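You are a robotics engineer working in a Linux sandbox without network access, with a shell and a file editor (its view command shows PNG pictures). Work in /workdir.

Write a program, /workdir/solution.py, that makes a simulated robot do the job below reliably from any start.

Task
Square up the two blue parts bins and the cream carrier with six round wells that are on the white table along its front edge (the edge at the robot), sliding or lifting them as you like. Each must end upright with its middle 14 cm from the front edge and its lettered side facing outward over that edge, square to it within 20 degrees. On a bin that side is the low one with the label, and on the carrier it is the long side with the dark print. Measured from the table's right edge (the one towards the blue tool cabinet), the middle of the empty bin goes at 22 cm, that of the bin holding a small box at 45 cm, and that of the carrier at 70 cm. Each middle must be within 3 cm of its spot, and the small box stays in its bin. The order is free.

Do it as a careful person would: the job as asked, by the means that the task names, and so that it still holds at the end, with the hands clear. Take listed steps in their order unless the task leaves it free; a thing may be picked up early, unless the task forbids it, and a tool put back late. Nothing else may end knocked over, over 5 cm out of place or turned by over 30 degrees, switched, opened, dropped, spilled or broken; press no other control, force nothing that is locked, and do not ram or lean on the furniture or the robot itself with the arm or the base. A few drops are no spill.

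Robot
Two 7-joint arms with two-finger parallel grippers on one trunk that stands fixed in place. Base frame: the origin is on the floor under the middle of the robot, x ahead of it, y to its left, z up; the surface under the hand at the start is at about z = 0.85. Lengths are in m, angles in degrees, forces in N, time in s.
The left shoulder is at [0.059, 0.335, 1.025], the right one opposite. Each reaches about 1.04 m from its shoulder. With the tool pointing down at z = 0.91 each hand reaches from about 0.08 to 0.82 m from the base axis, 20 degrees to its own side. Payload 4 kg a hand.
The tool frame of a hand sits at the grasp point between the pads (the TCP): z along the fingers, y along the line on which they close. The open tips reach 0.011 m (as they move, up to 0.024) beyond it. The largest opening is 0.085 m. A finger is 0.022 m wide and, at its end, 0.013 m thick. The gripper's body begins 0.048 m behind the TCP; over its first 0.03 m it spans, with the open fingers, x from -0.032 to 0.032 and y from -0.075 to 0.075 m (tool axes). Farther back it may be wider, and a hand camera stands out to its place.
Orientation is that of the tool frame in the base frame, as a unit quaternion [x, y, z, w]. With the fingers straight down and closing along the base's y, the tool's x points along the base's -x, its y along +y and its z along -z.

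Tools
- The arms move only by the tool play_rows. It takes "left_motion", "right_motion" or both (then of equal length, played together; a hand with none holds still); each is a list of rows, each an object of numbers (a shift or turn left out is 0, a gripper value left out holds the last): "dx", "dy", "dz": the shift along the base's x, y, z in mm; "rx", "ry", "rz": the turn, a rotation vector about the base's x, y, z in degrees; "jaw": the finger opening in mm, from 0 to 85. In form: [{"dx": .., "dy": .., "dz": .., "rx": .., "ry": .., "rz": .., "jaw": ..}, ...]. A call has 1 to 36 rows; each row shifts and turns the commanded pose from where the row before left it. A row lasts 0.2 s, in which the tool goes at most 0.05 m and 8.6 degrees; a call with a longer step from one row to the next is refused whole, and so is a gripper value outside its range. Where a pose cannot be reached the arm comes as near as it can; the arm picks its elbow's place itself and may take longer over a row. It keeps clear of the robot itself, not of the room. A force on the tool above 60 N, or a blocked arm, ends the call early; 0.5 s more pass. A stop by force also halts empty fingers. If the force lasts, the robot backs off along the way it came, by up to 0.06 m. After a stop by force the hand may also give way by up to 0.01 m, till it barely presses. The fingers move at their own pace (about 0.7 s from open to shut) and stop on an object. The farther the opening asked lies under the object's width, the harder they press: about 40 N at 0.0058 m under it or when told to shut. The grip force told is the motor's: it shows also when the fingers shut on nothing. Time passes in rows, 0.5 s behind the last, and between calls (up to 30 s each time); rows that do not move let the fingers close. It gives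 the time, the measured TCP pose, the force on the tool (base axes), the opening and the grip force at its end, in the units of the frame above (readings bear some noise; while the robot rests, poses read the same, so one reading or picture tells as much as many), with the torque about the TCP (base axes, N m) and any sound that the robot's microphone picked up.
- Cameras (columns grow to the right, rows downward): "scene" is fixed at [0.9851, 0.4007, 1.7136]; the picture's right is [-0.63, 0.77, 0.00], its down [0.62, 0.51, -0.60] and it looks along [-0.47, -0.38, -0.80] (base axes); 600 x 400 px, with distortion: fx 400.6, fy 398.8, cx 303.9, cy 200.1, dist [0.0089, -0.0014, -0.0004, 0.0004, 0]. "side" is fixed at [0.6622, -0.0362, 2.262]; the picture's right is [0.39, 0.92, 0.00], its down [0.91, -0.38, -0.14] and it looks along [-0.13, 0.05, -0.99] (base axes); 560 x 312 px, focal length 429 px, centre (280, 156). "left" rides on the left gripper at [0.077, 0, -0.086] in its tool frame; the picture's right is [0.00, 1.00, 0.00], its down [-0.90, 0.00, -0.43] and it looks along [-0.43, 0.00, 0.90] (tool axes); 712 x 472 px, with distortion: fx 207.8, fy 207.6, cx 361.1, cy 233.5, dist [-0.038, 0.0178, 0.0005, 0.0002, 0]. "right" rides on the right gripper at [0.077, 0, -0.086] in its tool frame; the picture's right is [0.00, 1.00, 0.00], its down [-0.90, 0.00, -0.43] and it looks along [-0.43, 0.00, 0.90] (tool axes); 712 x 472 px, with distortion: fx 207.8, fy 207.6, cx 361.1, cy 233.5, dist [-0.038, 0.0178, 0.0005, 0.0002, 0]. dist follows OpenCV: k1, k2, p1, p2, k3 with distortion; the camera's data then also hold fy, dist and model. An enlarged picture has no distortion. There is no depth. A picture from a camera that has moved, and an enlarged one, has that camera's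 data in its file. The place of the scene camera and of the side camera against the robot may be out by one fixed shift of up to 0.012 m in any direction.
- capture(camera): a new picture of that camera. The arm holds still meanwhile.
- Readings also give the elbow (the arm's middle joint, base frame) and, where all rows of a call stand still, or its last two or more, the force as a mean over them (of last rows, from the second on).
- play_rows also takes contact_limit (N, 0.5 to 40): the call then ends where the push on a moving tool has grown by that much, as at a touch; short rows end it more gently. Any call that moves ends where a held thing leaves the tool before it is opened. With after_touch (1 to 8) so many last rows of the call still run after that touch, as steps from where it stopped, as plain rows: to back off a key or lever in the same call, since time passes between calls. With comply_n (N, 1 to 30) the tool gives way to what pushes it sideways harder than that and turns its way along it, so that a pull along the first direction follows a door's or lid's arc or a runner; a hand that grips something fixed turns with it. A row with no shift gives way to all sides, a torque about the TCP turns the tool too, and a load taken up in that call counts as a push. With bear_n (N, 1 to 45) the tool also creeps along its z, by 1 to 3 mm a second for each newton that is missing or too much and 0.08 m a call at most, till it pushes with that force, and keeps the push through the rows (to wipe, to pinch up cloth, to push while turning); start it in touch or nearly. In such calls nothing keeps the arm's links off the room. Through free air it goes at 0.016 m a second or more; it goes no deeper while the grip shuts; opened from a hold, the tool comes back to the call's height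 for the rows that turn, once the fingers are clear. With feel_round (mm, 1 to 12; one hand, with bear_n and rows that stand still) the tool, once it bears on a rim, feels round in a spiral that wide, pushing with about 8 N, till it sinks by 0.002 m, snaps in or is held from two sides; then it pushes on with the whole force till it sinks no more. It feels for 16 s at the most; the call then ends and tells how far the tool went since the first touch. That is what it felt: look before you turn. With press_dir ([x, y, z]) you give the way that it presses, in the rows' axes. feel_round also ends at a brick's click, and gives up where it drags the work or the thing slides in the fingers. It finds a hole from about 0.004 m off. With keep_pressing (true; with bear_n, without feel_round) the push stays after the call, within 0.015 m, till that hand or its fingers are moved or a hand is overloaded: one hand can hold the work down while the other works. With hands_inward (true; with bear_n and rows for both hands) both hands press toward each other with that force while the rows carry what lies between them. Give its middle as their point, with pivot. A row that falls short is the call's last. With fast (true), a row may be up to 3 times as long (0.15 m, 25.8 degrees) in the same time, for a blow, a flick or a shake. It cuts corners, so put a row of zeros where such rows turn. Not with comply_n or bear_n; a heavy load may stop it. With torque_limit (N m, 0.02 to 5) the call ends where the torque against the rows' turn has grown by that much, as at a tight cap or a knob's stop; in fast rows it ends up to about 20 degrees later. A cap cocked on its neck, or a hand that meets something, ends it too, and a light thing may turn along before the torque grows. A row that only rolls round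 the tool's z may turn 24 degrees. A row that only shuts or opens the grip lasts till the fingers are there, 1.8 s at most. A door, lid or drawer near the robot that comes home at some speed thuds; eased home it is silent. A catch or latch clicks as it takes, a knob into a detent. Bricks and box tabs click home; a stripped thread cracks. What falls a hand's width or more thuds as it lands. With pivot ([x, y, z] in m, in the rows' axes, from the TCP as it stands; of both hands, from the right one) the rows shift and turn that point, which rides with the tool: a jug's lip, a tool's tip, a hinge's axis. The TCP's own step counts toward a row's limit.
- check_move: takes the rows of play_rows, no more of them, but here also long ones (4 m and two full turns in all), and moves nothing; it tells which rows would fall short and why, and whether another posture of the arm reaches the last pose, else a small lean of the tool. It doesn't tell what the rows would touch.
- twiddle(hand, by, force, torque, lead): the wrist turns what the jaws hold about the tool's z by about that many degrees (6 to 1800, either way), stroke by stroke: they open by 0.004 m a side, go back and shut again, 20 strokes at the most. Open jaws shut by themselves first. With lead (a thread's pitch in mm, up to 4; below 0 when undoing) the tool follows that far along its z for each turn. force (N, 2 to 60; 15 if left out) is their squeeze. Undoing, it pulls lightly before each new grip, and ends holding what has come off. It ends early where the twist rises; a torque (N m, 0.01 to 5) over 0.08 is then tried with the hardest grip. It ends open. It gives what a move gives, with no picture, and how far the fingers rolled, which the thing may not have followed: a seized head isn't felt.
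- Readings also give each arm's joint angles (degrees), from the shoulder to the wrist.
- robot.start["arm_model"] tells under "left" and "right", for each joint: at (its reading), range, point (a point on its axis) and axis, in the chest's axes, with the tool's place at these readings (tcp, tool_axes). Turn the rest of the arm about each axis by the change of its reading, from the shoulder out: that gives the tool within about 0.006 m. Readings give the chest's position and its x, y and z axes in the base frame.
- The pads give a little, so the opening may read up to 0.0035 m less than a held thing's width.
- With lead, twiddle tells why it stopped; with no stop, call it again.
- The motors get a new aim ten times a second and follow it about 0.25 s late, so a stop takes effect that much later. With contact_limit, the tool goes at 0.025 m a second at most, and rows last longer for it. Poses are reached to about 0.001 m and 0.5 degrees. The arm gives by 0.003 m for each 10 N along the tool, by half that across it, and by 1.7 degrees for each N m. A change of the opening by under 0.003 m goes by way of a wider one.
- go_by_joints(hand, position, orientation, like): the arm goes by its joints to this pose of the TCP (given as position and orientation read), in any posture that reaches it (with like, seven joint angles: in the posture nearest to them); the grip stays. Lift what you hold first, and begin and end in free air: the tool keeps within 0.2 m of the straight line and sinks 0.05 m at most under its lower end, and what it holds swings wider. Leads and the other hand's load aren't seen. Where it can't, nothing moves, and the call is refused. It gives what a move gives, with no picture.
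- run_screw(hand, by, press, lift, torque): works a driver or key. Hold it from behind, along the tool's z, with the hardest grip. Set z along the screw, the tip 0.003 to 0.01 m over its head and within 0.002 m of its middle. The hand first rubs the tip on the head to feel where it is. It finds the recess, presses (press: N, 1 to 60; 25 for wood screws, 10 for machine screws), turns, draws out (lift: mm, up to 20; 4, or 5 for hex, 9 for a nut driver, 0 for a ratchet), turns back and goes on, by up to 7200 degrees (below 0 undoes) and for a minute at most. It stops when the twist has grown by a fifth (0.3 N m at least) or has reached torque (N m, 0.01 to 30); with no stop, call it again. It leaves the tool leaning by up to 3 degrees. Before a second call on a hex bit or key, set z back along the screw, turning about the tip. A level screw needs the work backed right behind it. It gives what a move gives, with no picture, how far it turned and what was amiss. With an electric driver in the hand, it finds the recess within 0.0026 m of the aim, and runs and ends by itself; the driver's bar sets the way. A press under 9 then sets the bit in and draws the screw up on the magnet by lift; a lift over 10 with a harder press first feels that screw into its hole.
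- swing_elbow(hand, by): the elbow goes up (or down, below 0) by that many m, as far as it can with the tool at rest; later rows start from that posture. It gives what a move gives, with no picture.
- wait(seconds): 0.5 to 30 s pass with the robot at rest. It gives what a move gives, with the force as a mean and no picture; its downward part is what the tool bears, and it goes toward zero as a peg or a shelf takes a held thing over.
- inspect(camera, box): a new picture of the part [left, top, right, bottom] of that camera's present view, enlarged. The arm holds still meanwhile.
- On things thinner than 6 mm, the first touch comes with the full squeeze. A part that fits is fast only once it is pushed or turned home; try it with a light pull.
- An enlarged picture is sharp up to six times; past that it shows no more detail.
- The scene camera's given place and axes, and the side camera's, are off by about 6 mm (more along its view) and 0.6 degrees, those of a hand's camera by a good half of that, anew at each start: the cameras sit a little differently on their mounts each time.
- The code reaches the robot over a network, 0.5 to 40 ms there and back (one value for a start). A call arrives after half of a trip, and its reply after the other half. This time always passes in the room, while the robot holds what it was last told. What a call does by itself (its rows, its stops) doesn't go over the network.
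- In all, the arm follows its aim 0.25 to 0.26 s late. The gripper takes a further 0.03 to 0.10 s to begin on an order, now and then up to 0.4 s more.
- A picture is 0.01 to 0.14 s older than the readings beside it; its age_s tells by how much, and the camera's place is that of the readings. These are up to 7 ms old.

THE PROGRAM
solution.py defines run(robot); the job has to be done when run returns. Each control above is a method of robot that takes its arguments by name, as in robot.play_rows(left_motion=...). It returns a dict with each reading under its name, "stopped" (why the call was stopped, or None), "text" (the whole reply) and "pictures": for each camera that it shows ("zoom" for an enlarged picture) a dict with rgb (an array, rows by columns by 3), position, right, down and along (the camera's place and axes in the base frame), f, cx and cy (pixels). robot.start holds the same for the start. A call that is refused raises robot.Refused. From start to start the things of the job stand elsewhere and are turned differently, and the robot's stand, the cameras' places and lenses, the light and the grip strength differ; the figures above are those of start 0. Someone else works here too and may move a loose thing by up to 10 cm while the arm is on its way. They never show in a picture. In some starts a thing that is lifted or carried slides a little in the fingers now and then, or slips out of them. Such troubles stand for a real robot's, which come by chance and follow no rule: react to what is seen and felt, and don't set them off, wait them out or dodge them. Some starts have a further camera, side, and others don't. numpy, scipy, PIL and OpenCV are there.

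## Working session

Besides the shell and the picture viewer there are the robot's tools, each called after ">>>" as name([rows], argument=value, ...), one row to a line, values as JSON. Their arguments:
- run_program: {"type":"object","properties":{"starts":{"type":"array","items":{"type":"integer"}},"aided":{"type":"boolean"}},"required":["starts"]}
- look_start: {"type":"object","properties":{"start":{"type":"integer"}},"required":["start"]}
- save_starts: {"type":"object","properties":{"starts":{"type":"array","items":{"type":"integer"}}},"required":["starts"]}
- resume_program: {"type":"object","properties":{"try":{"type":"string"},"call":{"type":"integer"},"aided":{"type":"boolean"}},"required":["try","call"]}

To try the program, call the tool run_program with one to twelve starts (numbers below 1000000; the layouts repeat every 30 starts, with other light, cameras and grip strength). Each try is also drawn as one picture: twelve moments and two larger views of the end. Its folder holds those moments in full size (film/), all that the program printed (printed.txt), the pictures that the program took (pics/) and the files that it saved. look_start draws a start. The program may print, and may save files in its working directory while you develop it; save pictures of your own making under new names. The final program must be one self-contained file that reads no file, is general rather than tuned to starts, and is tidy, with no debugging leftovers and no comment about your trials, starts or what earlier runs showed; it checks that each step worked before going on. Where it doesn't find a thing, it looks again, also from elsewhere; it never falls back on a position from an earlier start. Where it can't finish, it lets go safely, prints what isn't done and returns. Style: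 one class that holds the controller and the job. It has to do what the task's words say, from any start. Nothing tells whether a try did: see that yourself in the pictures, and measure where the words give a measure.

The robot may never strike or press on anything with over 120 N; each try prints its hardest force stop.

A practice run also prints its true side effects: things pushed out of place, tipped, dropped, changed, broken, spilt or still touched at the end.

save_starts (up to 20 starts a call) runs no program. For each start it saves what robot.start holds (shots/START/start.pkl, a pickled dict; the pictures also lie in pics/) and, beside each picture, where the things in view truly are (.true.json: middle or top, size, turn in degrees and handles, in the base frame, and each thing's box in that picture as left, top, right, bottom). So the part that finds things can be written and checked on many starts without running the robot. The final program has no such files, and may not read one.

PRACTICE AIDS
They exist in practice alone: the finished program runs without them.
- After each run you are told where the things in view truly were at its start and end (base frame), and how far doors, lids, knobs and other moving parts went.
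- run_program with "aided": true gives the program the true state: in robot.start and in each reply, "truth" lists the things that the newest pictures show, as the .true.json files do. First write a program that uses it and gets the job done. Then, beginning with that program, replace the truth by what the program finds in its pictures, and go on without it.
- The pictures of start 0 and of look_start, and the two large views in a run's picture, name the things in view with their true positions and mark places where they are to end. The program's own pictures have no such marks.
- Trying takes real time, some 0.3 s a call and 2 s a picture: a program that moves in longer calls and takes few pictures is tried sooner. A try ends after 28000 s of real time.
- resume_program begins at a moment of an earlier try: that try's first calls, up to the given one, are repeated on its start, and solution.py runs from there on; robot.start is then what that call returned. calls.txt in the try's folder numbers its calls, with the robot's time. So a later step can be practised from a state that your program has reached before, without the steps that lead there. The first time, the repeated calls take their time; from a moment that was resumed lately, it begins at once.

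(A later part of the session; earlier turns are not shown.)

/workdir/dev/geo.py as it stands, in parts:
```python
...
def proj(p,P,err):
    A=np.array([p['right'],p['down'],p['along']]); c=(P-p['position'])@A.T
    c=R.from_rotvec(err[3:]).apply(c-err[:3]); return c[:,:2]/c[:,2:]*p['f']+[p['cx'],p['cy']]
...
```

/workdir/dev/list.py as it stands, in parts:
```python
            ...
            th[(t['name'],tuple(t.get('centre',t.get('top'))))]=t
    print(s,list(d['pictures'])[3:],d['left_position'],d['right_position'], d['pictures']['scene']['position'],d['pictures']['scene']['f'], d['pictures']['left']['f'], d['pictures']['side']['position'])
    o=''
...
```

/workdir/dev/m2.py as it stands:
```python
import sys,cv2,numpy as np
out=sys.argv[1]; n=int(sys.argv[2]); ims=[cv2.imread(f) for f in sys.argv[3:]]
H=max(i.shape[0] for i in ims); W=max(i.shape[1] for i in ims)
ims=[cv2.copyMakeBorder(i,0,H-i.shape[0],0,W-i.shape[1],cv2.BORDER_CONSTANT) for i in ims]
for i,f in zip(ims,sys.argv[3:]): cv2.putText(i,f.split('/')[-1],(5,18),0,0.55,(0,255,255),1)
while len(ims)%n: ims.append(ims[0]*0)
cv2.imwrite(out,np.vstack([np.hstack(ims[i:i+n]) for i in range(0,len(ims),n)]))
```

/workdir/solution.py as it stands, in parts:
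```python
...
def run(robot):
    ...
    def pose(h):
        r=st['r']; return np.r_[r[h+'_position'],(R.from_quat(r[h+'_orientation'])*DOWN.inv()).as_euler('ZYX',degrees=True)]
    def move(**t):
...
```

>>> run_program(starts=[0,1,2,3,4,5,6,7,8,10,11,12], aided=true)

```text
start 0: the program ran to its end; ended at 3 s after 6 calls; force stops 0; side effects: none; picture: runs/006_start0/film.png
truly, at the start (base frame, m): blue parts bin middle [0.614, -0.055, 0.899], turned -40.0 degrees; white table top [1.052, 0.258, 0.85], turned -90.0 degrees; blue parts bin middle [0.647, -0.293, 0.899], turned -178.0 degrees; cylinder carrier middle [0.697, 0.353, 0.865], turned -40.0 degrees; small screw box middle [0.605, -0.053, 0.894], turned -58.0 degrees
truly, at the end (base frame, m): blue parts bin middle [0.614, -0.055, 0.899], turned -40.0 degrees; white table top [1.052, 0.258, 0.85], turned -90.0 degrees; blue parts bin middle [0.647, -0.293, 0.899], turned -178.0 degrees; cylinder carrier middle [0.697, 0.353, 0.865], turned -40.0 degrees; small screw box middle [0.605, -0.053, 0.894], turned -58.0 degrees; black cylinder middle [0.81, 0.067, 0.909], turned 21.0 degrees; black cylinder middle [0.86, 0.12, 0.909], turned -16.0 degrees; black cylinder middle [0.861, 0.014, 0.909], turned 58.0 degrees; black cylinder middle [0.909, 0.174, 0.909], turned -53.0 degrees
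right None [-0.001 -0.002 -0.001  0.016  0.     0.   ] [-15.2, 18.1, -46.9, 66.0, 13.3, 101.1, 142.3]
left None [-0.001  0.    -0.     0.098  0.     0.   ] [-11.3, 14.5, -32.4, 67.5, 7.8, 100.1, 151.0]
right None [-0.     0.002  0.     0.153  0.137  0.149] [-0.1, 22.5, -43.5, 63.6, 31.6, 84.5, 132.3]
left None [0.001 0.    0.    0.141 0.001 0.133] [-7.5, 15.7, -31.0, 69.9, 19.7, 77.8, 147.7]
.

start 1: the program ran to its end; ended at 3 s after 6 calls; force stops 0; side effects: none; picture: runs/006_start1/film.png
truly, at the start (base frame, m): blue parts bin middle [0.564, -0.005, 0.899], turned -40.0 degrees; white table top [1.003, 0.307, 0.85], turned -90.0 degrees; blue parts bin middle [0.582, -0.236, 0.899], turned -80.0 degrees; cylinder carrier middle [0.626, 0.444, 0.865], turned -40.0 degrees; small screw box middle [0.555, -0.003, 0.894], turned -58.0 degrees; black cylinder middle [0.76, 0.117, 0.909], turned 21.0 degrees
truly, at the end (base frame, m): blue parts bin middle [0.564, -0.005, 0.899], turned -40.0 degrees; white table top [1.003, 0.307, 0.85], turned -90.0 degrees; blue parts bin middle [0.582, -0.236, 0.899], turned -80.0 degrees; cylinder carrier middle [0.626, 0.444, 0.865], turned -40.0 degrees; small screw box middle [0.555, -0.003, 0.894], turned -58.0 degrees; black cylinder middle [0.76, 0.117, 0.909], turned 21.0 degrees; black cylinder middle [0.81, 0.17, 0.909], turned -16.0 degrees; black cylinder middle [0.859, 0.224, 0.909], turned -53.0 degrees; black cylinder middle [0.811, 0.064, 0.909], turned 58.0 degrees; black cylinder middle [0.862, 0.119, 0.909], turned 95.0 degrees; black cylinder middle [0.913, 0.278, 0.909], turned -90.0 degrees
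right None [ 0.     0.    -0.001 -0.098  0.01   0.114] [21.3, 13.0, 8.0, 67.2, -1.9, 99.9, 156.2]
left None [-0.     0.     0.    -0.244  0.019 -0.228] [-22.5, 17.9, -51.1, 67.0, 13.9, 101.1, 145.8]
right None [-0.     0.     0.001  0.148 -0.022 -0.421] [31.7, 17.6, 9.4, 64.8, 9.5, 79.5, 146.7]
left None [-0.001  0.    -0.002  0.237  0.105  0.241] [-17.7, 18.7, -48.2, 69.9, 27.4, 79.9, 142.2]
.

start 2: the program ran to its end; ended at 3 s after 6 calls; force stops 0; side effects: none; picture: runs/006_start2/film.png
truly, at the start (base frame, m): blue parts bin middle [0.564, -0.055, 0.899], turned -40.0 degrees; white table top [1.003, 0.257, 0.85], turned -90.0 degrees; blue parts bin middle [0.627, -0.307, 0.899], turned -29.0 degrees; cylinder carrier middle [0.622, 0.366, 0.865], turned -40.0 degrees; small screw box middle [0.555, -0.053, 0.894], turned -58.0 degrees; black cylinder middle [0.76, 0.067, 0.909], turned 21.0 degrees
truly, at the end (base frame, m): blue parts bin middle [0.564, -0.055, 0.899], turned -40.0 degrees; white table top [1.003, 0.257, 0.85], turned -90.0 degrees; blue parts bin middle [0.627, -0.307, 0.899], turned -29.0 degrees; cylinder carrier middle [0.622, 0.366, 0.865], turned -40.0 degrees; small screw box middle [0.555, -0.053, 0.894], turned -58.0 degrees; black cylinder middle [0.76, 0.067, 0.909], turned 21.0 degrees; black cylinder middle [0.81, 0.12, 0.909], turned -16.0 degrees; black cylinder middle [0.811, 0.014, 0.909], turned 58.0 degrees; black cylinder middle [0.859, 0.174, 0.909], turned -53.0 degrees; black cylinder middle [0.862, 0.069, 0.909], turned 95.0 degrees; black cylinder middle [0.913, 0.228, 0.909], turned -90.0 degrees
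right None [ 0.    -0.    -0.    -0.099 -0.218  0.134] [-3.2, 14.9, -27.1, 66.3, 6.8, 100.1, 148.1]
left None [-0.001  0.    -0.001 -0.016  0.     0.   ] [-30.8, 24.4, -72.3, 66.9, 23.9, 103.9, 136.2]
right None [-0.     0.001  0.001  0.104  0.222 -0.201] [9.3, 19.9, -26.4, 63.7, 23.8, 82.4, 137.1]
left None [-0.    -0.001  0.     0.209  0.143 -0.219] [-26.4, 24.5, -67.8, 69.3, 38.3, 84.4, 135.2]
.

start 3: the program ran to its end; ended at 3 s after 6 calls; force stops 0; side effects: none; picture: runs/006_start3/film.png
truly, at the start (base frame, m): blue parts bin middle [0.564, -0.005, 0.899], turned -40.0 degrees; white table top [1.003, 0.307, 0.85], turned -90.0 degrees; blue parts bin middle [0.671, -0.309, 0.899], turned 177.0 degrees; cylinder carrier middle [0.639, 0.314, 0.865], turned -40.0 degrees; small screw box middle [0.555, -0.003, 0.894], turned -58.0 degrees; black cylinder middle [0.76, 0.117, 0.909], turned 21.0 degrees; black cylinder middle [0.81, 0.17, 0.909], turned -16.0 degrees; black cylinder middle [0.859, 0.224, 0.909], turned -53.0 degrees; black cylinder middle [0.811, 0.064, 0.909], turned 58.0 degrees
truly, at the end (base frame, m): blue parts bin middle [0.564, -0.005, 0.899], turned -40.0 degrees; white table top [1.003, 0.307, 0.85], turned -90.0 degrees; blue parts bin middle [0.671, -0.309, 0.899], turned 177.0 degrees; cylinder carrier middle [0.639, 0.314, 0.865], turned -40.0 degrees; small screw box middle [0.555, -0.003, 0.894], turned -58.0 degrees; black cylinder middle [0.76, 0.117, 0.909], turned 21.0 degrees; black cylinder middle [0.81, 0.17, 0.909], turned -16.0 degrees; black cylinder middle [0.859, 0.224, 0.909], turned -53.0 degrees; black cylinder middle [0.811, 0.064, 0.909], turned 58.0 degrees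; black cylinder middle [0.862, 0.119, 0.909], turned 95.0 degrees; black cylinder middle [0.913, 0.278, 0.909], turned -90.0 degrees
right None [-0.001  0.001 -0.    -0.212  0.135  0.218] [20.5, 12.9, 7.0, 67.2, -1.8, 100.0, 155.8]
left None [-0.001  0.001  0.    -0.13   0.114  0.01 ] [-8.6, 14.0, -28.1, 67.5, 6.6, 100.2, 152.6]
right None [ 0.    -0.     0.     0.077  0.007 -0.059] [28.9, 17.5, 5.2, 65.0, 10.9, 79.4, 145.5]
left None [ 0.002 -0.001  0.001 -0.051 -0.095 -0.073] [-4.9, 15.3, -27.1, 69.8, 18.1, 77.5, 148.9]
.

start 4: the program ran to its end; ended at 4 s after 6 calls; force stops 0; side effects: none; picture: runs/006_start4/film.png
truly, at the start (base frame, m): blue parts bin middle [0.564, -0.105, 0.899], turned -40.0 degrees; white table top [1.003, 0.207, 0.85], turned -90.0 degrees; blue parts bin middle [0.607, -0.384, 0.899], turned 125.0 degrees; cylinder carrier middle [0.664, 0.297, 0.865], turned -40.0 degrees; small screw box middle [0.555, -0.103, 0.894], turned -58.0 degrees; black cylinder middle [0.76, 0.017, 0.909], turned 21.0 degrees; black cylinder middle [0.81, 0.07, 0.909], turned -16.0 degrees; black cylinder middle [0.811, -0.036, 0.909], turned 58.0 degrees; black cylinder middle [0.859, 0.124, 0.909], turned -53.0 degrees
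truly, at the end (base frame, m): blue parts bin middle [0.564, -0.105, 0.899], turned -40.0 degrees; white table top [1.003, 0.207, 0.85], turned -90.0 degrees; blue parts bin middle [0.607, -0.384, 0.899], turned 125.0 degrees; cylinder carrier middle [0.664, 0.297, 0.865], turned -40.0 degrees; small screw box middle [0.555, -0.103, 0.894], turned -58.0 degrees; black cylinder middle [0.76, 0.017, 0.909], turned 21.0 degrees; black cylinder middle [0.811, -0.036, 0.909], turned 58.0 degrees; black cylinder middle [0.81, 0.07, 0.909], turned -16.0 degrees; black cylinder middle [0.859, 0.124, 0.909], turned -53.0 degrees; emergency stop button middle [0.637, 0.636, 0.995], slid to 0.0 (shut 0.0, open 0.005); black cylinder middle [0.862, 0.019, 0.909], turned 95.0 degrees; loose back film margin middle [0.773, 0.601, 1.019], turned to -0.0 degrees (shut -100.0, open 100.0); black cylinder middle [0.913, 0.178, 0.909], turned -90.0 degrees
truly, parts that move: emergency stop button slides from 0 (shut) to 5 (open) mm: 0 at the start, 0 to 0 on the way, 0 at the end; loose back film margin turns from -100 (shut) to 100 (open) degrees: -0 at the start, -0 to -0 on the way, -0 at the end
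right None [-0.001  0.    -0.001  0.13   0.228 -0.02 ] [-6.3, 15.7, -32.1, 66.0, 8.3, 100.6, 146.9]
left None [-0.     0.     0.002  0.098 -0.238  0.094] [-13.2, 14.9, -35.6, 67.1, 9.0, 100.5, 150.1]
right None [ 0.002  0.001  0.    -0.448 -0.333  0.191] [6.7, 20.4, -30.7, 63.8, 25.8, 82.2, 135.4]
left None [ 0.    -0.001 -0.001 -0.058  0.241 -0.041] [-9.5, 16.1, -34.0, 70.2, 20.6, 77.8, 147.0]
.

start 5: the program ran to its end; ended at 3 s after 6 calls; force stops 0; side effects: none; picture: runs/006_start5/film.png
truly, at the start (base frame, m): blue parts bin middle [0.614, -0.005, 0.899], turned -40.0 degrees; white table top [1.053, 0.307, 0.85], turned -90.0 degrees; blue parts bin middle [0.675, -0.213, 0.899], turned 177.0 degrees; cylinder carrier middle [0.712, 0.426, 0.865], turned -40.0 degrees; small screw box middle [0.605, -0.003, 0.894], turned -58.0 degrees; black cylinder middle [0.81, 0.117, 0.909], turned 21.0 degrees; black cylinder middle [0.86, 0.17, 0.909], turned -16.0 degrees
truly, at the end (base frame, m): blue parts bin middle [0.614, -0.005, 0.899], turned -40.0 degrees; white table top [1.053, 0.307, 0.85], turned -90.0 degrees; blue parts bin middle [0.675, -0.213, 0.899], turned 177.0 degrees; cylinder carrier middle [0.712, 0.426, 0.865], turned -40.0 degrees; small screw box middle [0.605, -0.003, 0.894], turned -58.0 degrees; black cylinder middle [0.81, 0.117, 0.909], turned 21.0 degrees; black cylinder middle [0.86, 0.17, 0.909], turned -16.0 degrees; black cylinder middle [0.909, 0.224, 0.909], turned -53.0 degrees; black cylinder middle [0.861, 0.064, 0.909], turned 58.0 degrees
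right None [-0.002 -0.002  0.002 -0.098  0.134  0.218] [19.2, 12.8, 5.6, 66.9, -1.5, 100.4, 155.9]
left None [ 0.001  0.001  0.003  0.099 -0.218 -0.134] [141.5, -32.7, 85.3, 69.3, 35.0, 109.6, 126.2]
right None [ 0.002  0.002 -0.001  0.243 -0.126 -0.314] [28.2, 17.9, 3.9, 64.6, 11.5, 79.4, 145.1]
left None [ 0.    -0.002 -0.002 -0.079  0.119  0.069] [144.8, -32.8, 89.5, 72.8, 52.1, 91.9, 127.0]
.

start 6: the program ran to its end; ended at 3 s after 6 calls; force stops 0; side effects: none; picture: runs/006_start6/film.png
truly, at the start (base frame, m): blue parts bin middle [0.564, -0.005, 0.899], turned -40.0 degrees; white table top [1.003, 0.307, 0.85], turned -90.0 degrees; blue parts bin middle [0.656, -0.218, 0.899], turned -80.0 degrees; cylinder carrier middle [0.598, 0.363, 0.865], turned -40.0 degrees; small screw box middle [0.555, -0.003, 0.894], turned -58.0 degrees
truly, at the end (base frame, m): blue parts bin middle [0.564, -0.005, 0.899], turned -40.0 degrees; white table top [1.003, 0.307, 0.85], turned -90.0 degrees; blue parts bin middle [0.656, -0.218, 0.899], turned -80.0 degrees; cylinder carrier middle [0.598, 0.363, 0.865], turned -40.0 degrees; small screw box middle [0.555, -0.003, 0.894], turned -58.0 degrees; black cylinder middle [0.76, 0.117, 0.909], turned 21.0 degrees; black cylinder middle [0.81, 0.17, 0.909], turned -16.0 degrees; black cylinder middle [0.859, 0.224, 0.909], turned -53.0 degrees; black cylinder middle [0.811, 0.064, 0.909], turned 58.0 degrees; black cylinder middle [0.862, 0.119, 0.909], turned 95.0 degrees; black cylinder middle [0.913, 0.278, 0.909], turned -90.0 degrees
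right None [-0.    -0.001 -0.     0.015 -0.333  0.144] [-12.8, 16.9, -42.4, 66.2, 11.6, 100.6, 143.9]
left None [-0.001 -0.001 -0.    -0.13   0.124 -0.104] [2.0, 12.7, -13.1, 67.9, 2.8, 99.8, 155.8]
right None [-0.     0.002  0.002 -0.111  0.439 -0.296] [2.5, 22.3, -39.4, 62.6, 30.1, 85.0, 133.1]
left None [-0.002  0.    -0.003  0.069 -0.093 -0.096] [4.7, 13.4, -12.9, 71.6, 13.1, 75.6, 152.1]
.

start 7: the program ran to its end; ended at 3 s after 6 calls; force stops 0; side effects: none; picture: runs/006_start7/film.png
truly, at the start (base frame, m): blue parts bin middle [0.614, -0.105, 0.899], turned -40.0 degrees; white table top [1.052, 0.208, 0.85], turned -90.0 degrees; blue parts bin middle [0.646, -0.366, 0.899], turned -33.0 degrees; cylinder carrier middle [0.638, 0.335, 0.865], turned -40.0 degrees; small screw box middle [0.605, -0.103, 0.894], turned -58.0 degrees; black cylinder middle [0.81, 0.017, 0.909], turned 21.0 degrees
truly, at the end (base frame, m): blue parts bin middle [0.614, -0.105, 0.899], turned -40.0 degrees; white table top [1.052, 0.208, 0.85], turned -90.0 degrees; blue parts bin middle [0.646, -0.366, 0.899], turned -33.0 degrees; cylinder carrier middle [0.638, 0.335, 0.865], turned -40.0 degrees; small screw box middle [0.605, -0.103, 0.894], turned -58.0 degrees; black cylinder middle [0.81, 0.017, 0.909], turned 21.0 degrees; black cylinder middle [0.861, -0.036, 0.909], turned 58.0 degrees; black cylinder middle [0.86, 0.07, 0.909], turned -16.0 degrees; emergency stop button middle [0.687, 0.636, 0.995], slid to 0.0 (shut 0.0, open 0.005)
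truly, parts that move: emergency stop button slides from 0 (shut) to 5 (open) mm: 0 at the start, 0 to 0 on the way, 0 at the end
right None [-0.     0.     0.001  0.244  0.01   0.114] [-26.8, 31.7, -85.4, 65.1, 33.5, 108.6, 124.3]
left None [-0.    -0.     0.    -0.016 -0.01   0.114] [-4.9, 13.5, -23.0, 67.5, 5.4, 100.0, 153.5]
right None [ 0.001 -0.    -0.001 -0.33   0.145  0.242] [-11.4, 33.1, -76.5, 63.2, 52.8, 94.5, 120.3]
left None [ 0.001 -0.001 -0.001  0.186  0.133 -0.098] [-1.6, 14.7, -22.2, 70.2, 16.3, 77.1, 149.9]
.

start 8: the program ran to its end; ended at 3 s after 6 calls; force stops 0; side effects: none; picture: runs/006_start8/film.png
truly, at the start (base frame, m): blue parts bin middle [0.564, -0.055, 0.899], turned -40.0 degrees; blue parts bin middle [0.641, -0.279, 0.899], turned -129.0 degrees; cylinder carrier middle [0.634, 0.377, 0.865], turned -40.0 degrees; small screw box middle [0.555, -0.053, 0.894], turned -58.0 degrees; black cylinder middle [0.76, 0.067, 0.909], turned 21.0 degrees; black cylinder middle [0.81, 0.12, 0.909], turned -16.0 degrees; black cylinder middle [0.811, 0.014, 0.909], turned 58.0 degrees
truly, at the end (base frame, m): blue parts bin middle [0.564, -0.055, 0.899], turned -40.0 degrees; white table top [1.002, 0.258, 0.85], turned -90.0 degrees; blue parts bin middle [0.641, -0.279, 0.899], turned -129.0 degrees; cylinder carrier middle [0.634, 0.377, 0.865], turned -40.0 degrees; small screw box middle [0.555, -0.053, 0.894], turned -58.0 degrees; black cylinder middle [0.76, 0.067, 0.909], turned 21.0 degrees; black cylinder middle [0.81, 0.12, 0.909], turned -16.0 degrees; black cylinder middle [0.811, 0.014, 0.909], turned 58.0 degrees; black cylinder middle [0.859, 0.174, 0.909], turned -53.0 degrees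; black cylinder middle [0.862, 0.069, 0.909], turned 95.0 degrees; black cylinder middle [0.913, 0.228, 0.909], turned -90.0 degrees
right None [-0.001  0.001  0.001  0.244  0.228 -0.019] [-10.4, 16.9, -39.2, 65.4, 10.7, 101.4, 144.6]
left None [ 0.    -0.     0.    -0.016  0.     0.   ] [-18.1, 16.5, -43.8, 66.9, 11.5, 100.9, 147.8]
right None [ 0.003  0.001 -0.003 -0.141  0.001 -0.133] [3.4, 21.6, -36.7, 63.9, 28.8, 83.0, 133.8]
left None [-0.001 -0.002 -0.001  0.018  0.111  0.167] [-13.8, 17.2, -41.5, 70.1, 24.2, 78.8, 144.4]
.

start 10: the program ran to its end; ended at 3 s after 6 calls; force stops 0; side effects: none; picture: runs/006_start10/film.png
truly, at the start (base frame, m): blue parts bin middle [0.564, -0.055, 0.899], turned -40.0 degrees; blue parts bin middle [0.625, -0.33, 0.899], turned -29.0 degrees; cylinder carrier middle [0.642, 0.258, 0.865], turned -40.0 degrees; small screw box middle [0.555, -0.053, 0.894], turned -58.0 degrees; black cylinder middle [0.76, 0.067, 0.909], turned 21.0 degrees
truly, at the end (base frame, m): blue parts bin middle [0.564, -0.055, 0.899], turned -40.0 degrees; white table top [1.003, 0.257, 0.85], turned -90.0 degrees; blue parts bin middle [0.625, -0.33, 0.899], turned -29.0 degrees; cylinder carrier middle [0.642, 0.258, 0.865], turned -40.0 degrees; small screw box middle [0.555, -0.053, 0.894], turned -58.0 degrees; black cylinder middle [0.76, 0.067, 0.909], turned 21.0 degrees; black cylinder middle [0.81, 0.12, 0.909], turned -16.0 degrees; black cylinder middle [0.811, 0.014, 0.909], turned 58.0 degrees; black cylinder middle [0.859, 0.174, 0.909], turned -53.0 degrees; black cylinder middle [0.913, 0.228, 0.909], turned -90.0 degrees; black cylinder middle [0.862, 0.069, 0.909], turned 95.0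 degrees
right None [ 0.001 -0.001 -0.     0.016 -0.094  0.238] [-21.8, 21.6, -60.8, 65.6, 19.2, 102.4, 137.2]
left None [-0.001 -0.     0.    -0.016  0.     0.   ] [-11.4, 14.5, -32.6, 67.3, 7.9, 100.3, 151.1]
right None [-0.002  0.     0.001 -0.208  0.431 -0.394] [-4.6, 25.4, -54.4, 63.0, 38.2, 87.8, 128.2]
left None [-0.     0.001  0.001  0.042  0.121  0.046] [-8.0, 15.5, -31.3, 70.0, 19.5, 77.8, 148.0]
.

start 11: the program ran to its end; ended at 3 s after 6 calls; force stops 0; side effects: none; picture: runs/006_start11/film.png
truly, at the start (base frame, m): blue parts bin middle [0.564, -0.055, 0.899], turned -40.0 degrees; white table top [1.002, 0.258, 0.85], turned -90.0 degrees; blue parts bin middle [0.665, -0.303, 0.899], turned 72.0 degrees; cylinder carrier middle [0.602, 0.392, 0.865], turned -40.0 degrees; small screw box middle [0.555, -0.053, 0.894], turned -58.0 degrees; black cylinder middle [0.76, 0.067, 0.909], turned 21.0 degrees; black cylinder middle [0.81, 0.12, 0.909], turned -16.0 degrees
truly, at the end (base frame, m): blue parts bin middle [0.564, -0.055, 0.899], turned -40.0 degrees; white table top [1.002, 0.258, 0.85], turned -90.0 degrees; blue parts bin middle [0.665, -0.303, 0.899], turned 72.0 degrees; cylinder carrier middle [0.602, 0.392, 0.865], turned -40.0 degrees; small screw box middle [0.555, -0.053, 0.894], turned -58.0 degrees; black cylinder middle [0.76, 0.067, 0.909], turned 21.0 degrees; black cylinder middle [0.81, 0.12, 0.909], turned -16.0 degrees; black cylinder middle [0.859, 0.174, 0.909], turned -53.0 degrees; black cylinder middle [0.811, 0.014, 0.909], turned 58.0 degrees; black cylinder middle [0.862, 0.069, 0.909], turned 95.0 degrees; black cylinder middle [0.913, 0.228, 0.909], turned -90.0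 degrees
right None [ 0.001 -0.002  0.001  0.016  0.03   0.343] [0.5, 14.4, -21.0, 66.0, 4.9, 100.3, 150.1]
left None [-0.     0.    -0.001 -0.016  0.124 -0.104] [-31.8, 26.5, -77.0, 66.7, 26.6, 105.1, 133.7]
right None [-0.     0.004  0.002 -0.235  0.217 -0.252] [13.0, 19.5, -21.0, 63.2, 21.7, 82.3, 138.0]
left None [ 0.004 -0.001  0.001  0.161  0.235  0.033] [-26.4, 26.8, -71.7, 68.1, 42.0, 86.7, 133.3]
.

start 12: the program ran to its end; ended at 3 s after 6 calls; force stops 0; side effects: none; picture: runs/006_start12/film.png
truly, at the start (base frame, m): blue parts bin middle [0.564, -0.005, 0.899], turned -40.0 degrees; white table top [1.003, 0.307, 0.85], turned -90.0 degrees; blue parts bin middle [0.662, -0.271, 0.899], turned 97.0 degrees; cylinder carrier middle [0.623, 0.377, 0.865], turned -40.0 degrees; small screw box middle [0.555, -0.003, 0.894], turned -58.0 degrees; black cylinder middle [0.76, 0.117, 0.909], turned 21.0 degrees; black cylinder middle [0.81, 0.17, 0.909], turned -16.0 degrees; black cylinder middle [0.811, 0.064, 0.909], turned 58.0 degrees
truly, at the end (base frame, m): blue parts bin middle [0.564, -0.005, 0.899], turned -40.0 degrees; white table top [1.003, 0.307, 0.85], turned -90.0 degrees; blue parts bin middle [0.662, -0.271, 0.899], turned 97.0 degrees; cylinder carrier middle [0.623, 0.377, 0.865], turned -40.0 degrees; small screw box middle [0.555, -0.003, 0.894], turned -58.0 degrees; black cylinder middle [0.76, 0.117, 0.909], turned 21.0 degrees; black cylinder middle [0.81, 0.17, 0.909], turned -16.0 degrees; black cylinder middle [0.859, 0.224, 0.909], turned -53.0 degrees; black cylinder middle [0.811, 0.064, 0.909], turned 58.0 degrees; black cylinder middle [0.862, 0.119, 0.909], turned 95.0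 degrees; black cylinder middle [0.913, 0.278, 0.909], turned -90.0 degrees
right None [-0.    -0.     0.     0.016 -0.134 -0.218] [-0.3, 14.5, -23.0, 66.2, 6.0, 100.3, 149.0]
left None [-0.    -0.001 -0.     0.098  0.248 -0.208] [-14.2, 15.4, -37.0, 67.0, 9.1, 100.6, 149.8]
right None [-0.001  0.002 -0.001 -0.061  0.355  0.054] [11.3, 19.4, -22.8, 64.0, 21.8, 81.7, 138.0]
left None [ 0.001  0.002 -0.001 -0.11  -0.258  0.278] [-10.4, 16.1, -35.2, 70.3, 21.6, 77.6, 146.6]
.
```

```bash
cd /workdir; ls runs
```

```text
003_start0
004_start0
004_start9
005_start9
006_start0
006_start1
006_start10
006_start11
006_start12
006_start2
006_start3
006_start4
006_start5
006_start6
006_start7
006_start8
```

```bash
cd /workdir; python3 - <<'E'
import pickle,numpy as np
for s in range(40):
    d=pickle.load(open(f'shots/{s}/start.pkl','rb'))
    for h in ('left','right'):
        j=d[h+'_joint angles']
        if abs(j[0])>45 or abs(j[2])>80 or j[1]<0 or j[6]<120: print(s,h,j,d[h+'_elbow'])
E
python3 dev/m2.py dev/m.png 4 runs/006_start{3,5,7}/pics/00{2,3,5,6}_*.png; python3 -c "
import cv2; i=cv2.imread('dev/m.png'); cv2.imwrite('dev/m.png',cv2.resize(i,None,fx=.62,fy=.62,interpolation=cv2.INTER_AREA))"
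```

```text
5 left [133.6, -41.8, 84.0, 90.3, 41.7, 93.7, 131.7] [0.2551, 0.5222, 1.343]
7 right [-34.3, 40.7, -87.6, 81.4, 40.8, 94.9, 131.7] [0.2743, -0.489, 1.3483]
11 left [-33.6, 26.2, -81.8, 86.3, 25.9, 89.6, 132.6] [0.2039, 0.4395, 1.4052]
22 right [39.2, 28.2, 68.6, 81.0, -26.1, 88.1, -152.3] [0.2239, -0.2061, 1.3944]
29 right [126.5, -30.7, 71.4, 85.1, 29.9, 103.6, 129.7] [0.1938, -0.4941, 1.3894]
31 left [130.5, -47.0, 75.3, 92.5, 45.7, 98.9, 127.5] [0.2652, 0.5532, 1.3143]
```

View /workdir/dev/m.png

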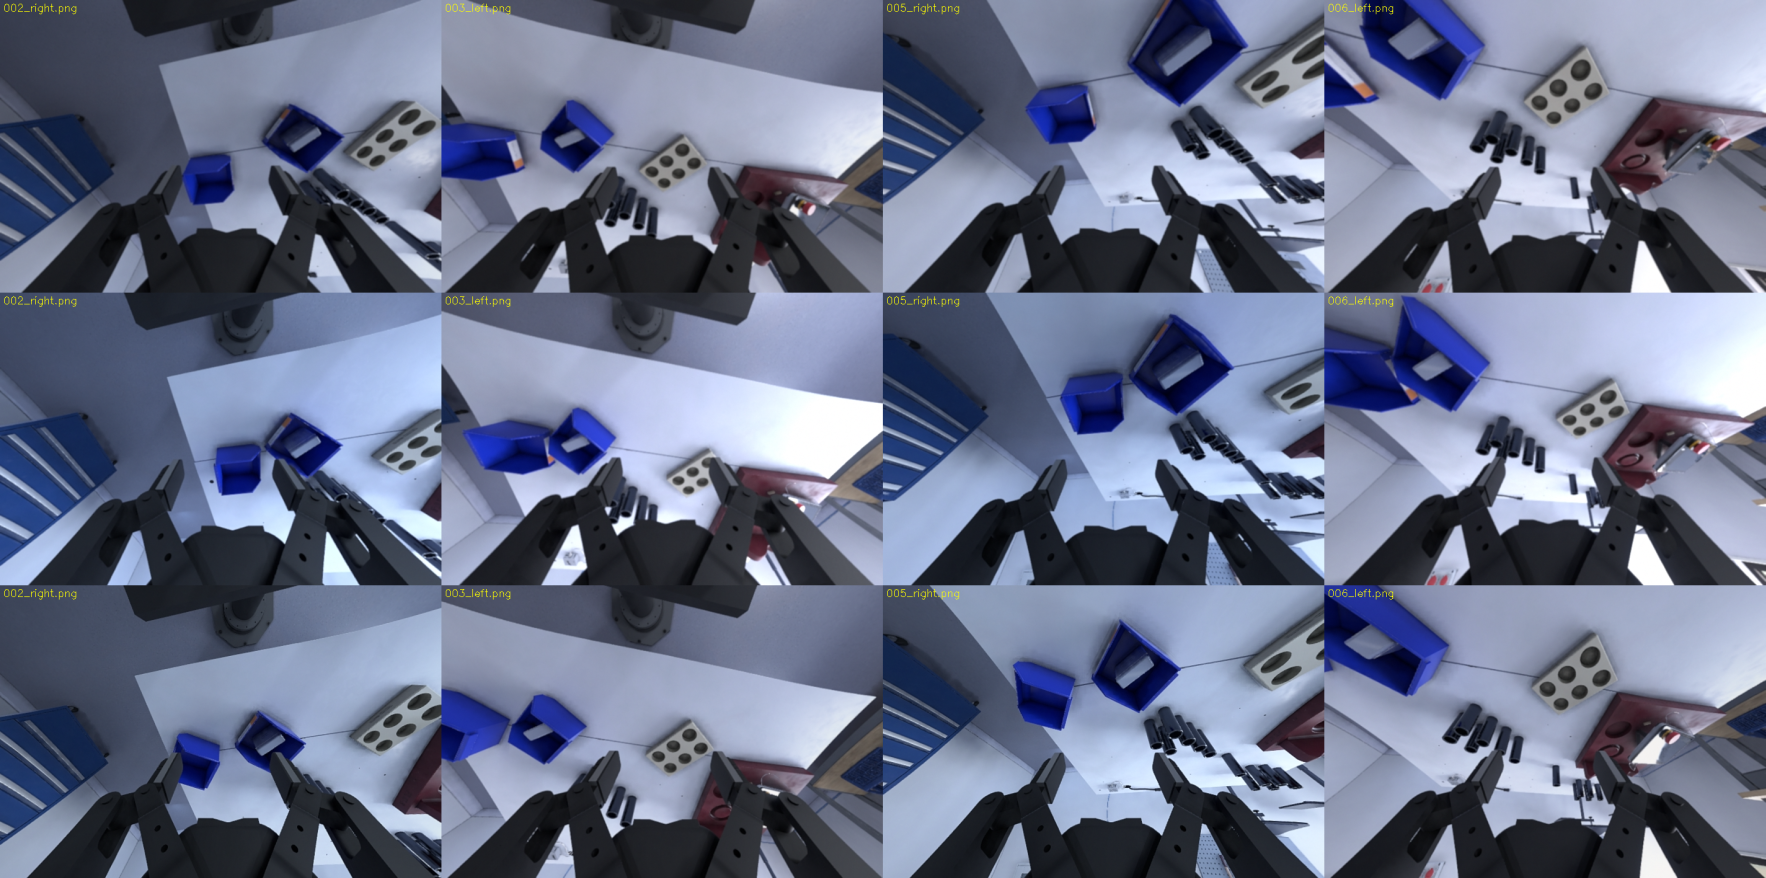

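```bash
cd /workdir; cat > dev/main.py <<'E'
"""Squares up two parts bins and a cylinder carrier along the table's front edge.

The hand cameras find the table's corner and the three things. One thing at a time
is pinched, carried just above the table round whatever is in the way, and set down.
After every move everything is looked at afresh, until all three are seen in place.

A thing's pose is (x, y, yaw) in the base frame. In its own frame the lettered side
faces -x, and z counts from the table. A hand's pose is (x, y, z, yaw, pitch, roll),
with all angles zero when it points straight down with its camera on the robot's side.
Lengths are in metres, angles in degrees.
"""
import itertools
from types import SimpleNamespace

import cv2
import numpy as np
from scipy import ndimage
from scipy.spatial.transform import Rotation

# The job.
TABLE_Z = 0.85
EMPTY_BIN, FULL_BIN, CARRIER = "empty bin", "bin with the box", "carrier"
FROM_FRONT = 0.14
FROM_RIGHT = {FULL_BIN: 0.45, EMPTY_BIN: 0.22, CARRIER: 0.70}
AIMED_FOR = (0.010, 5.0)        # distance and angle at which a thing is left alone
GOOD_ENOUGH = (0.022, 14.0)     # the task's limits, less what the cameras may be off
MAX_ROUNDS = 18

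# The things. A grip is (x, y, direction of closing, cost).
BIN_PROFILE = [(0.071, 0.0), (0.071, 0.098), (-0.036, 0.098),
               (-0.079, 0.045), (-0.079, 0.018), (-0.056, 0.0)]
BIN_FACES = [np.array([(x, side, z) for x, z in BIN_PROFILE]) for side in (-0.0685, 0.0685)] + [
    np.array([(x0, -half, z0), (x0, half, z0), (x1, half, z1), (x1, -half, z1)])
    for half, x0, z0, x1, z1 in [
        (0.0685, 0.071, 0.0, 0.071, 0.098),     # back wall
        (0.0685, 0.071, 0.0, -0.056, 0.0),      # floor
        (0.0685, -0.056, 0.0, -0.077, 0.018),   # bevel under the front
        (0.0685, -0.077, 0.018, -0.077, 0.045),  # low front wall
        (0.058, 0.071, 0.097, 0.079, 0.097),    # hanging lip, top
        (0.058, 0.079, 0.097, 0.079, 0.085)]]   # hanging lip, back
BIN_LABEL = np.array([(-0.077, -0.052, 0.018), (-0.077, 0.052, 0.018),
                      (-0.077, 0.052, 0.044), (-0.077, -0.052, 0.044)])
BOX_TOP = 0.085
CARRIER_TOP = 0.03
WELL_RADIUS = 0.025
WELLS = np.array([(x, y, CARRIER_TOP) for x in (-0.0355, 0.0355) for y in (-0.0705, 0.0, 0.0705)])
BIN_SHAPE = SimpleNamespace(
    half=(0.079, 0.070), grip_z=0.088, opening=0.028, held=(0.001, 0.015), min_fit=0.6,
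    grips=[(x, y, 90, 4 * abs(x - 0.005))
           for x in (-0.015, 0.005, 0.025, 0.045) for y in (-0.0665, 0.0665)]
    + [(0.0735, y, 0, 0.4 + 4 * abs(y)) for y in (-0.025, 0.0, 0.025)])
CARRIER_SHAPE = SimpleNamespace(
    half=(0.070, 0.105), grip_z=0.034, opening=0.056, held=(0.018, 0.042), min_fit=0.5,
    grips=[(0.0, 0.0, 0, 0.0)]
    + [(x, y, 90, 1.0) for x in (-0.0355, 0.0355) for y in (-0.035, 0.035)])

# The robot. Hand poses are those of the left hand; the right one's are mirrored.
HANDS = {"left": 1, "right": -1}
DOWN = Rotation.from_quat([0, 1, 0, 0])
SHOULDER = (0.059, 0.335, 1.025)
ARM_LENGTH, HAND_LENGTH = 0.735, 0.31
USUAL_POSTURE = (-10, 15, -30, 67, 8, 100, 150)
YAW_RANGE = (10, 325)
FULLY_OPEN = 0.085
FINGER = (0.022, 0.014)         # width and thickness
TIP_ROW = 250                   # of a hand camera's picture: the gripper lies below it
PARKED = (0.36, 0.42, 1.15)
VIEWPOINTS = [(0.45, 0.23, 1.18, 10, 0, 0), (0.57, 0.21, 1.18, 10, -22, 0),
              (0.43, 0.33, 1.20, 25, 0, 0), (0.60, 0.33, 1.14, 15, -15, 0),
              (0.42, 0.16, 1.15, 10, 0, 0), (0.56, 0.16, 1.13, 10, -25, 0)]
HOVER_Z = 1.01
LIFT = 0.016
FREE_PACE, CARRY_PACE, GENTLE_PACE = (0.04, 8.0), (0.012, 4.5), (0.005, 2.0)    # per row
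TOUCH = 7.0                     # newtons

# The map of the table.
CELL = 0.005
MAP = np.stack(np.meshgrid(np.arange(0.1, 1.1, CELL), np.arange(-0.7, 0.8, CELL), [0.0],
                           indexing="ij"), axis=-1)[:, :, 0]
ROOMY, TIGHT = 0.035, 0.012     # clearance that is wanted, and the least that will do


class TableSquarer:
    """Looks at the table, plans and moves until the three things stand in their places."""

    def __init__(self, robot):
        self.robot = robot
        self.readings = robot.start
        self.mount_error = {}       # each hand camera's offset from its told place
        self.table = None           # pose of the table's front right corner
        self.things = {}
        self.clutter = None         # map of everything else that stands on the table
        self.carrier_yaw = None     # known once its print has been read
        self.moves = dict.fromkeys(FROM_RIGHT, 0)
        self.failed_grips = []
        self.in_hand = None

    # ---------------------------------------------------------------- the job

    def run(self):
        try:
            self.take_usual_posture()
            self.survey()
            for _ in range(MAX_ROUNDS):
                if not self.unfinished():
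                    break
                self.do_next_step()
                self.survey()
            self.park(*HANDS)
        except self.robot.Refused as refusal:
            print("The robot refused a move:", refusal)
            self.let_go()
        self.report()

    def unfinished(self):
        """The things still to be seen to. The first moves of each aim for a close fit."""
        return [name for name in FROM_RIGHT
                if not self.is_in_place(name, AIMED_FOR if self.moves[name] < 3 else GOOD_ENOUGH)]

    def is_in_place(self, name, limits):
        if name not in self.things or (name == CARRIER and self.carrier_yaw is None):
            return False
        return self.is_near(self.things[name].pose, self.goal(name), limits)

    def goal(self, name):
        return self.compose(self.table, (FROM_FRONT, FROM_RIGHT[name], 0))

    def do_next_step(self):
        """Reads the carrier's print if that is still due, else moves the easiest thing."""
        if CARRIER in self.things and self.carrier_yaw is None and self.read_print():
            return
        things = [self.things[name] for name in self.unfinished() if name in self.things]
        for destinations in (self.own_spot, self.spare_spots):
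            routes = [self.plan_route(thing, goal)
                      for thing in things for goal in destinations(thing)]
            for route in sorted(filter(None, routes), key=lambda route: route.cost):
                grip = self.choose_grip(route)
                if grip:
                    self.relocate(route, grip)
                    return

    def relocate(self, route, grip):
        """Picks a thing up and takes it along its route, giving up where a check fails."""
        thing, hand, shape = route.thing, grip.hand, route.thing.shape
        hover = self.backed_off(self.hand_on(thing.pose, grip))
        if not (self.move({hand: hover}, jaw=shape.opening) and self.look_closely(thing, hand)):
            return
        self.in_hand = grip
        if self.pinch(thing, grip):
            self.moves[thing.name] += 1
            self.carry(route, grip)
        else:
            self.failed_grips.append(grip.key)
        self.let_go()

    def pinch(self, thing, grip):
        """Lowers the fingers round the wall, shuts them and checks what they hold."""
        hand, target = grip.hand, self.hand_on(thing.pose, grip)
        if not (self.move({hand: self.backed_off(target)})
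                and self.move({hand: target}, pace=CARRY_PACE, contact_limit=TOUCH)):
            print(f"The fingers could not get round the {thing.name}.")
            return False
        self.set_jaw(hand, 0.0)
        if not self.is_holding(grip):
            print(f"The fingers missed the {thing.name}.")
            return False
        return self.look_closely(thing, hand)

    def carry(self, route, grip):
        """Lifts the pinched thing off the table and carries it to the end of its route."""
        thing, hand = route.thing, grip.hand
        start = self.hand_pose(hand)
        hold = self.relative(thing.pose, start[[0, 1, 3]])
        stops = [thing.pose, *route.stops[1:]]
        stops[0][2] = stops[1][2] + self.wrap(stops[0][2] - route.stops[0][2]) + (
            route.stops[0][2] - stops[1][2])
        hold[2] = start[3] - stops[0][2]
        legs = [[start + (0, 0, LIFT / 2, 0, 0, 0), start + (0, 0, LIFT, 0, 0, 0)]]
        for here, there in zip(stops, stops[1:]):
            swing = np.radians(abs(there[2] - here[2])) * np.hypot(*hold[:2])
            count = np.ceil(max((np.hypot(*(there - here)[:2]) + swing) / CARRY_PACE[0],
                                abs(there[2] - here[2]) / CARRY_PACE[1]))
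            legs.append([np.r_[x, y, start[2] + LIFT, yaw, start[4:]] for x, y, yaw in
                         self.compose(np.linspace(here, there, int(count) + 1)[1:], hold)])
        for leg in filter(None, legs):
            if not (self.play({hand: leg}) and self.is_holding(grip)):
                print(f"The {thing.name} slipped or met something on the way.")
                break
        if thing.name == CARRIER and self.carrier_yaw is not None:
            self.carrier_yaw = self.hand_pose(hand)[3] - hold[2]

    def let_go(self):
        """Sets down what is held, opens the fingers and draws them out upward."""
        grip, self.in_hand = self.in_hand, None
        if grip is None:
            return
        hand, pose = grip.hand, self.hand_pose(grip.hand)
        if self.is_holding(grip) and pose[2] > grip.z + 0.002:
            self.move({hand: np.r_[pose[:2], grip.z - 0.002, pose[3:]]},
                      pace=GENTLE_PACE, contact_limit=TOUCH)
        self.set_jaw(hand, grip.shape.opening)
        self.move({hand: self.backed_off(self.hand_pose(hand))}, pace=CARRY_PACE)

    def is_holding(self, grip):
        least, most = grip.shape.held
        return least <= self.readings[grip.hand + "_finger_gap"] <= most

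    def report(self):
        for name in FROM_RIGHT:
            if name not in self.things:
                print(f"Not done: the {name} was not found.")
                continue
            ahead, across, yaw = self.relative(self.table, self.things[name].pose)
            verdict = "Done" if self.is_in_place(name, GOOD_ENOUGH) else "Not done"
            print(f"{verdict}: the {name} is {100 * ahead:.1f} cm from the front edge and "
                  f"{100 * across:.1f} cm from the right edge, turned {self.wrap(yaw):.1f} deg.")

    # --------------------------------------------------------------- planning

    def own_spot(self, thing):
        unread = thing.name == CARRIER and self.carrier_yaw is None
        return [] if unread else [self.goal(thing.name)]

    def spare_spots(self, thing):
        """A free place, within easy reach and off the others' spots, to put a thing for now."""
        room = self.clearance_map(thing, [(self.goal(name), self.shape_of(name))
                                          for name in FROM_RIGHT if name != thing.name])
        spots = self.compose(self.table, np.array(list(itertools.product(
            np.arange(0.13, 0.4, 0.02), np.arange(0.13, 1.0, 0.02), [0.0]))))
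        spots[:, 2] = thing.pose[2]
        shift = np.linalg.norm((spots - thing.pose)[:, :2], axis=1)
        free = self.clearance(room, spots, self.outline(thing.shape)) > TIGHT
        order = np.argsort(shift + spots[:, 0])
        return list(spots[order][(free & (shift > 0.05))[order]][:1])

    def plan_route(self, thing, goal):
        """The best way to the goal by one stop, turning before, at or after it; or None."""
        start, outline = thing.pose, self.outline(thing.shape)
        turn = self.wrap(goal[2] - start[2])
        goal = np.r_[goal[:2], start[2] + turn]
        low, high = np.minimum(start, goal) - 0.15, np.maximum(start, goal) + 0.15
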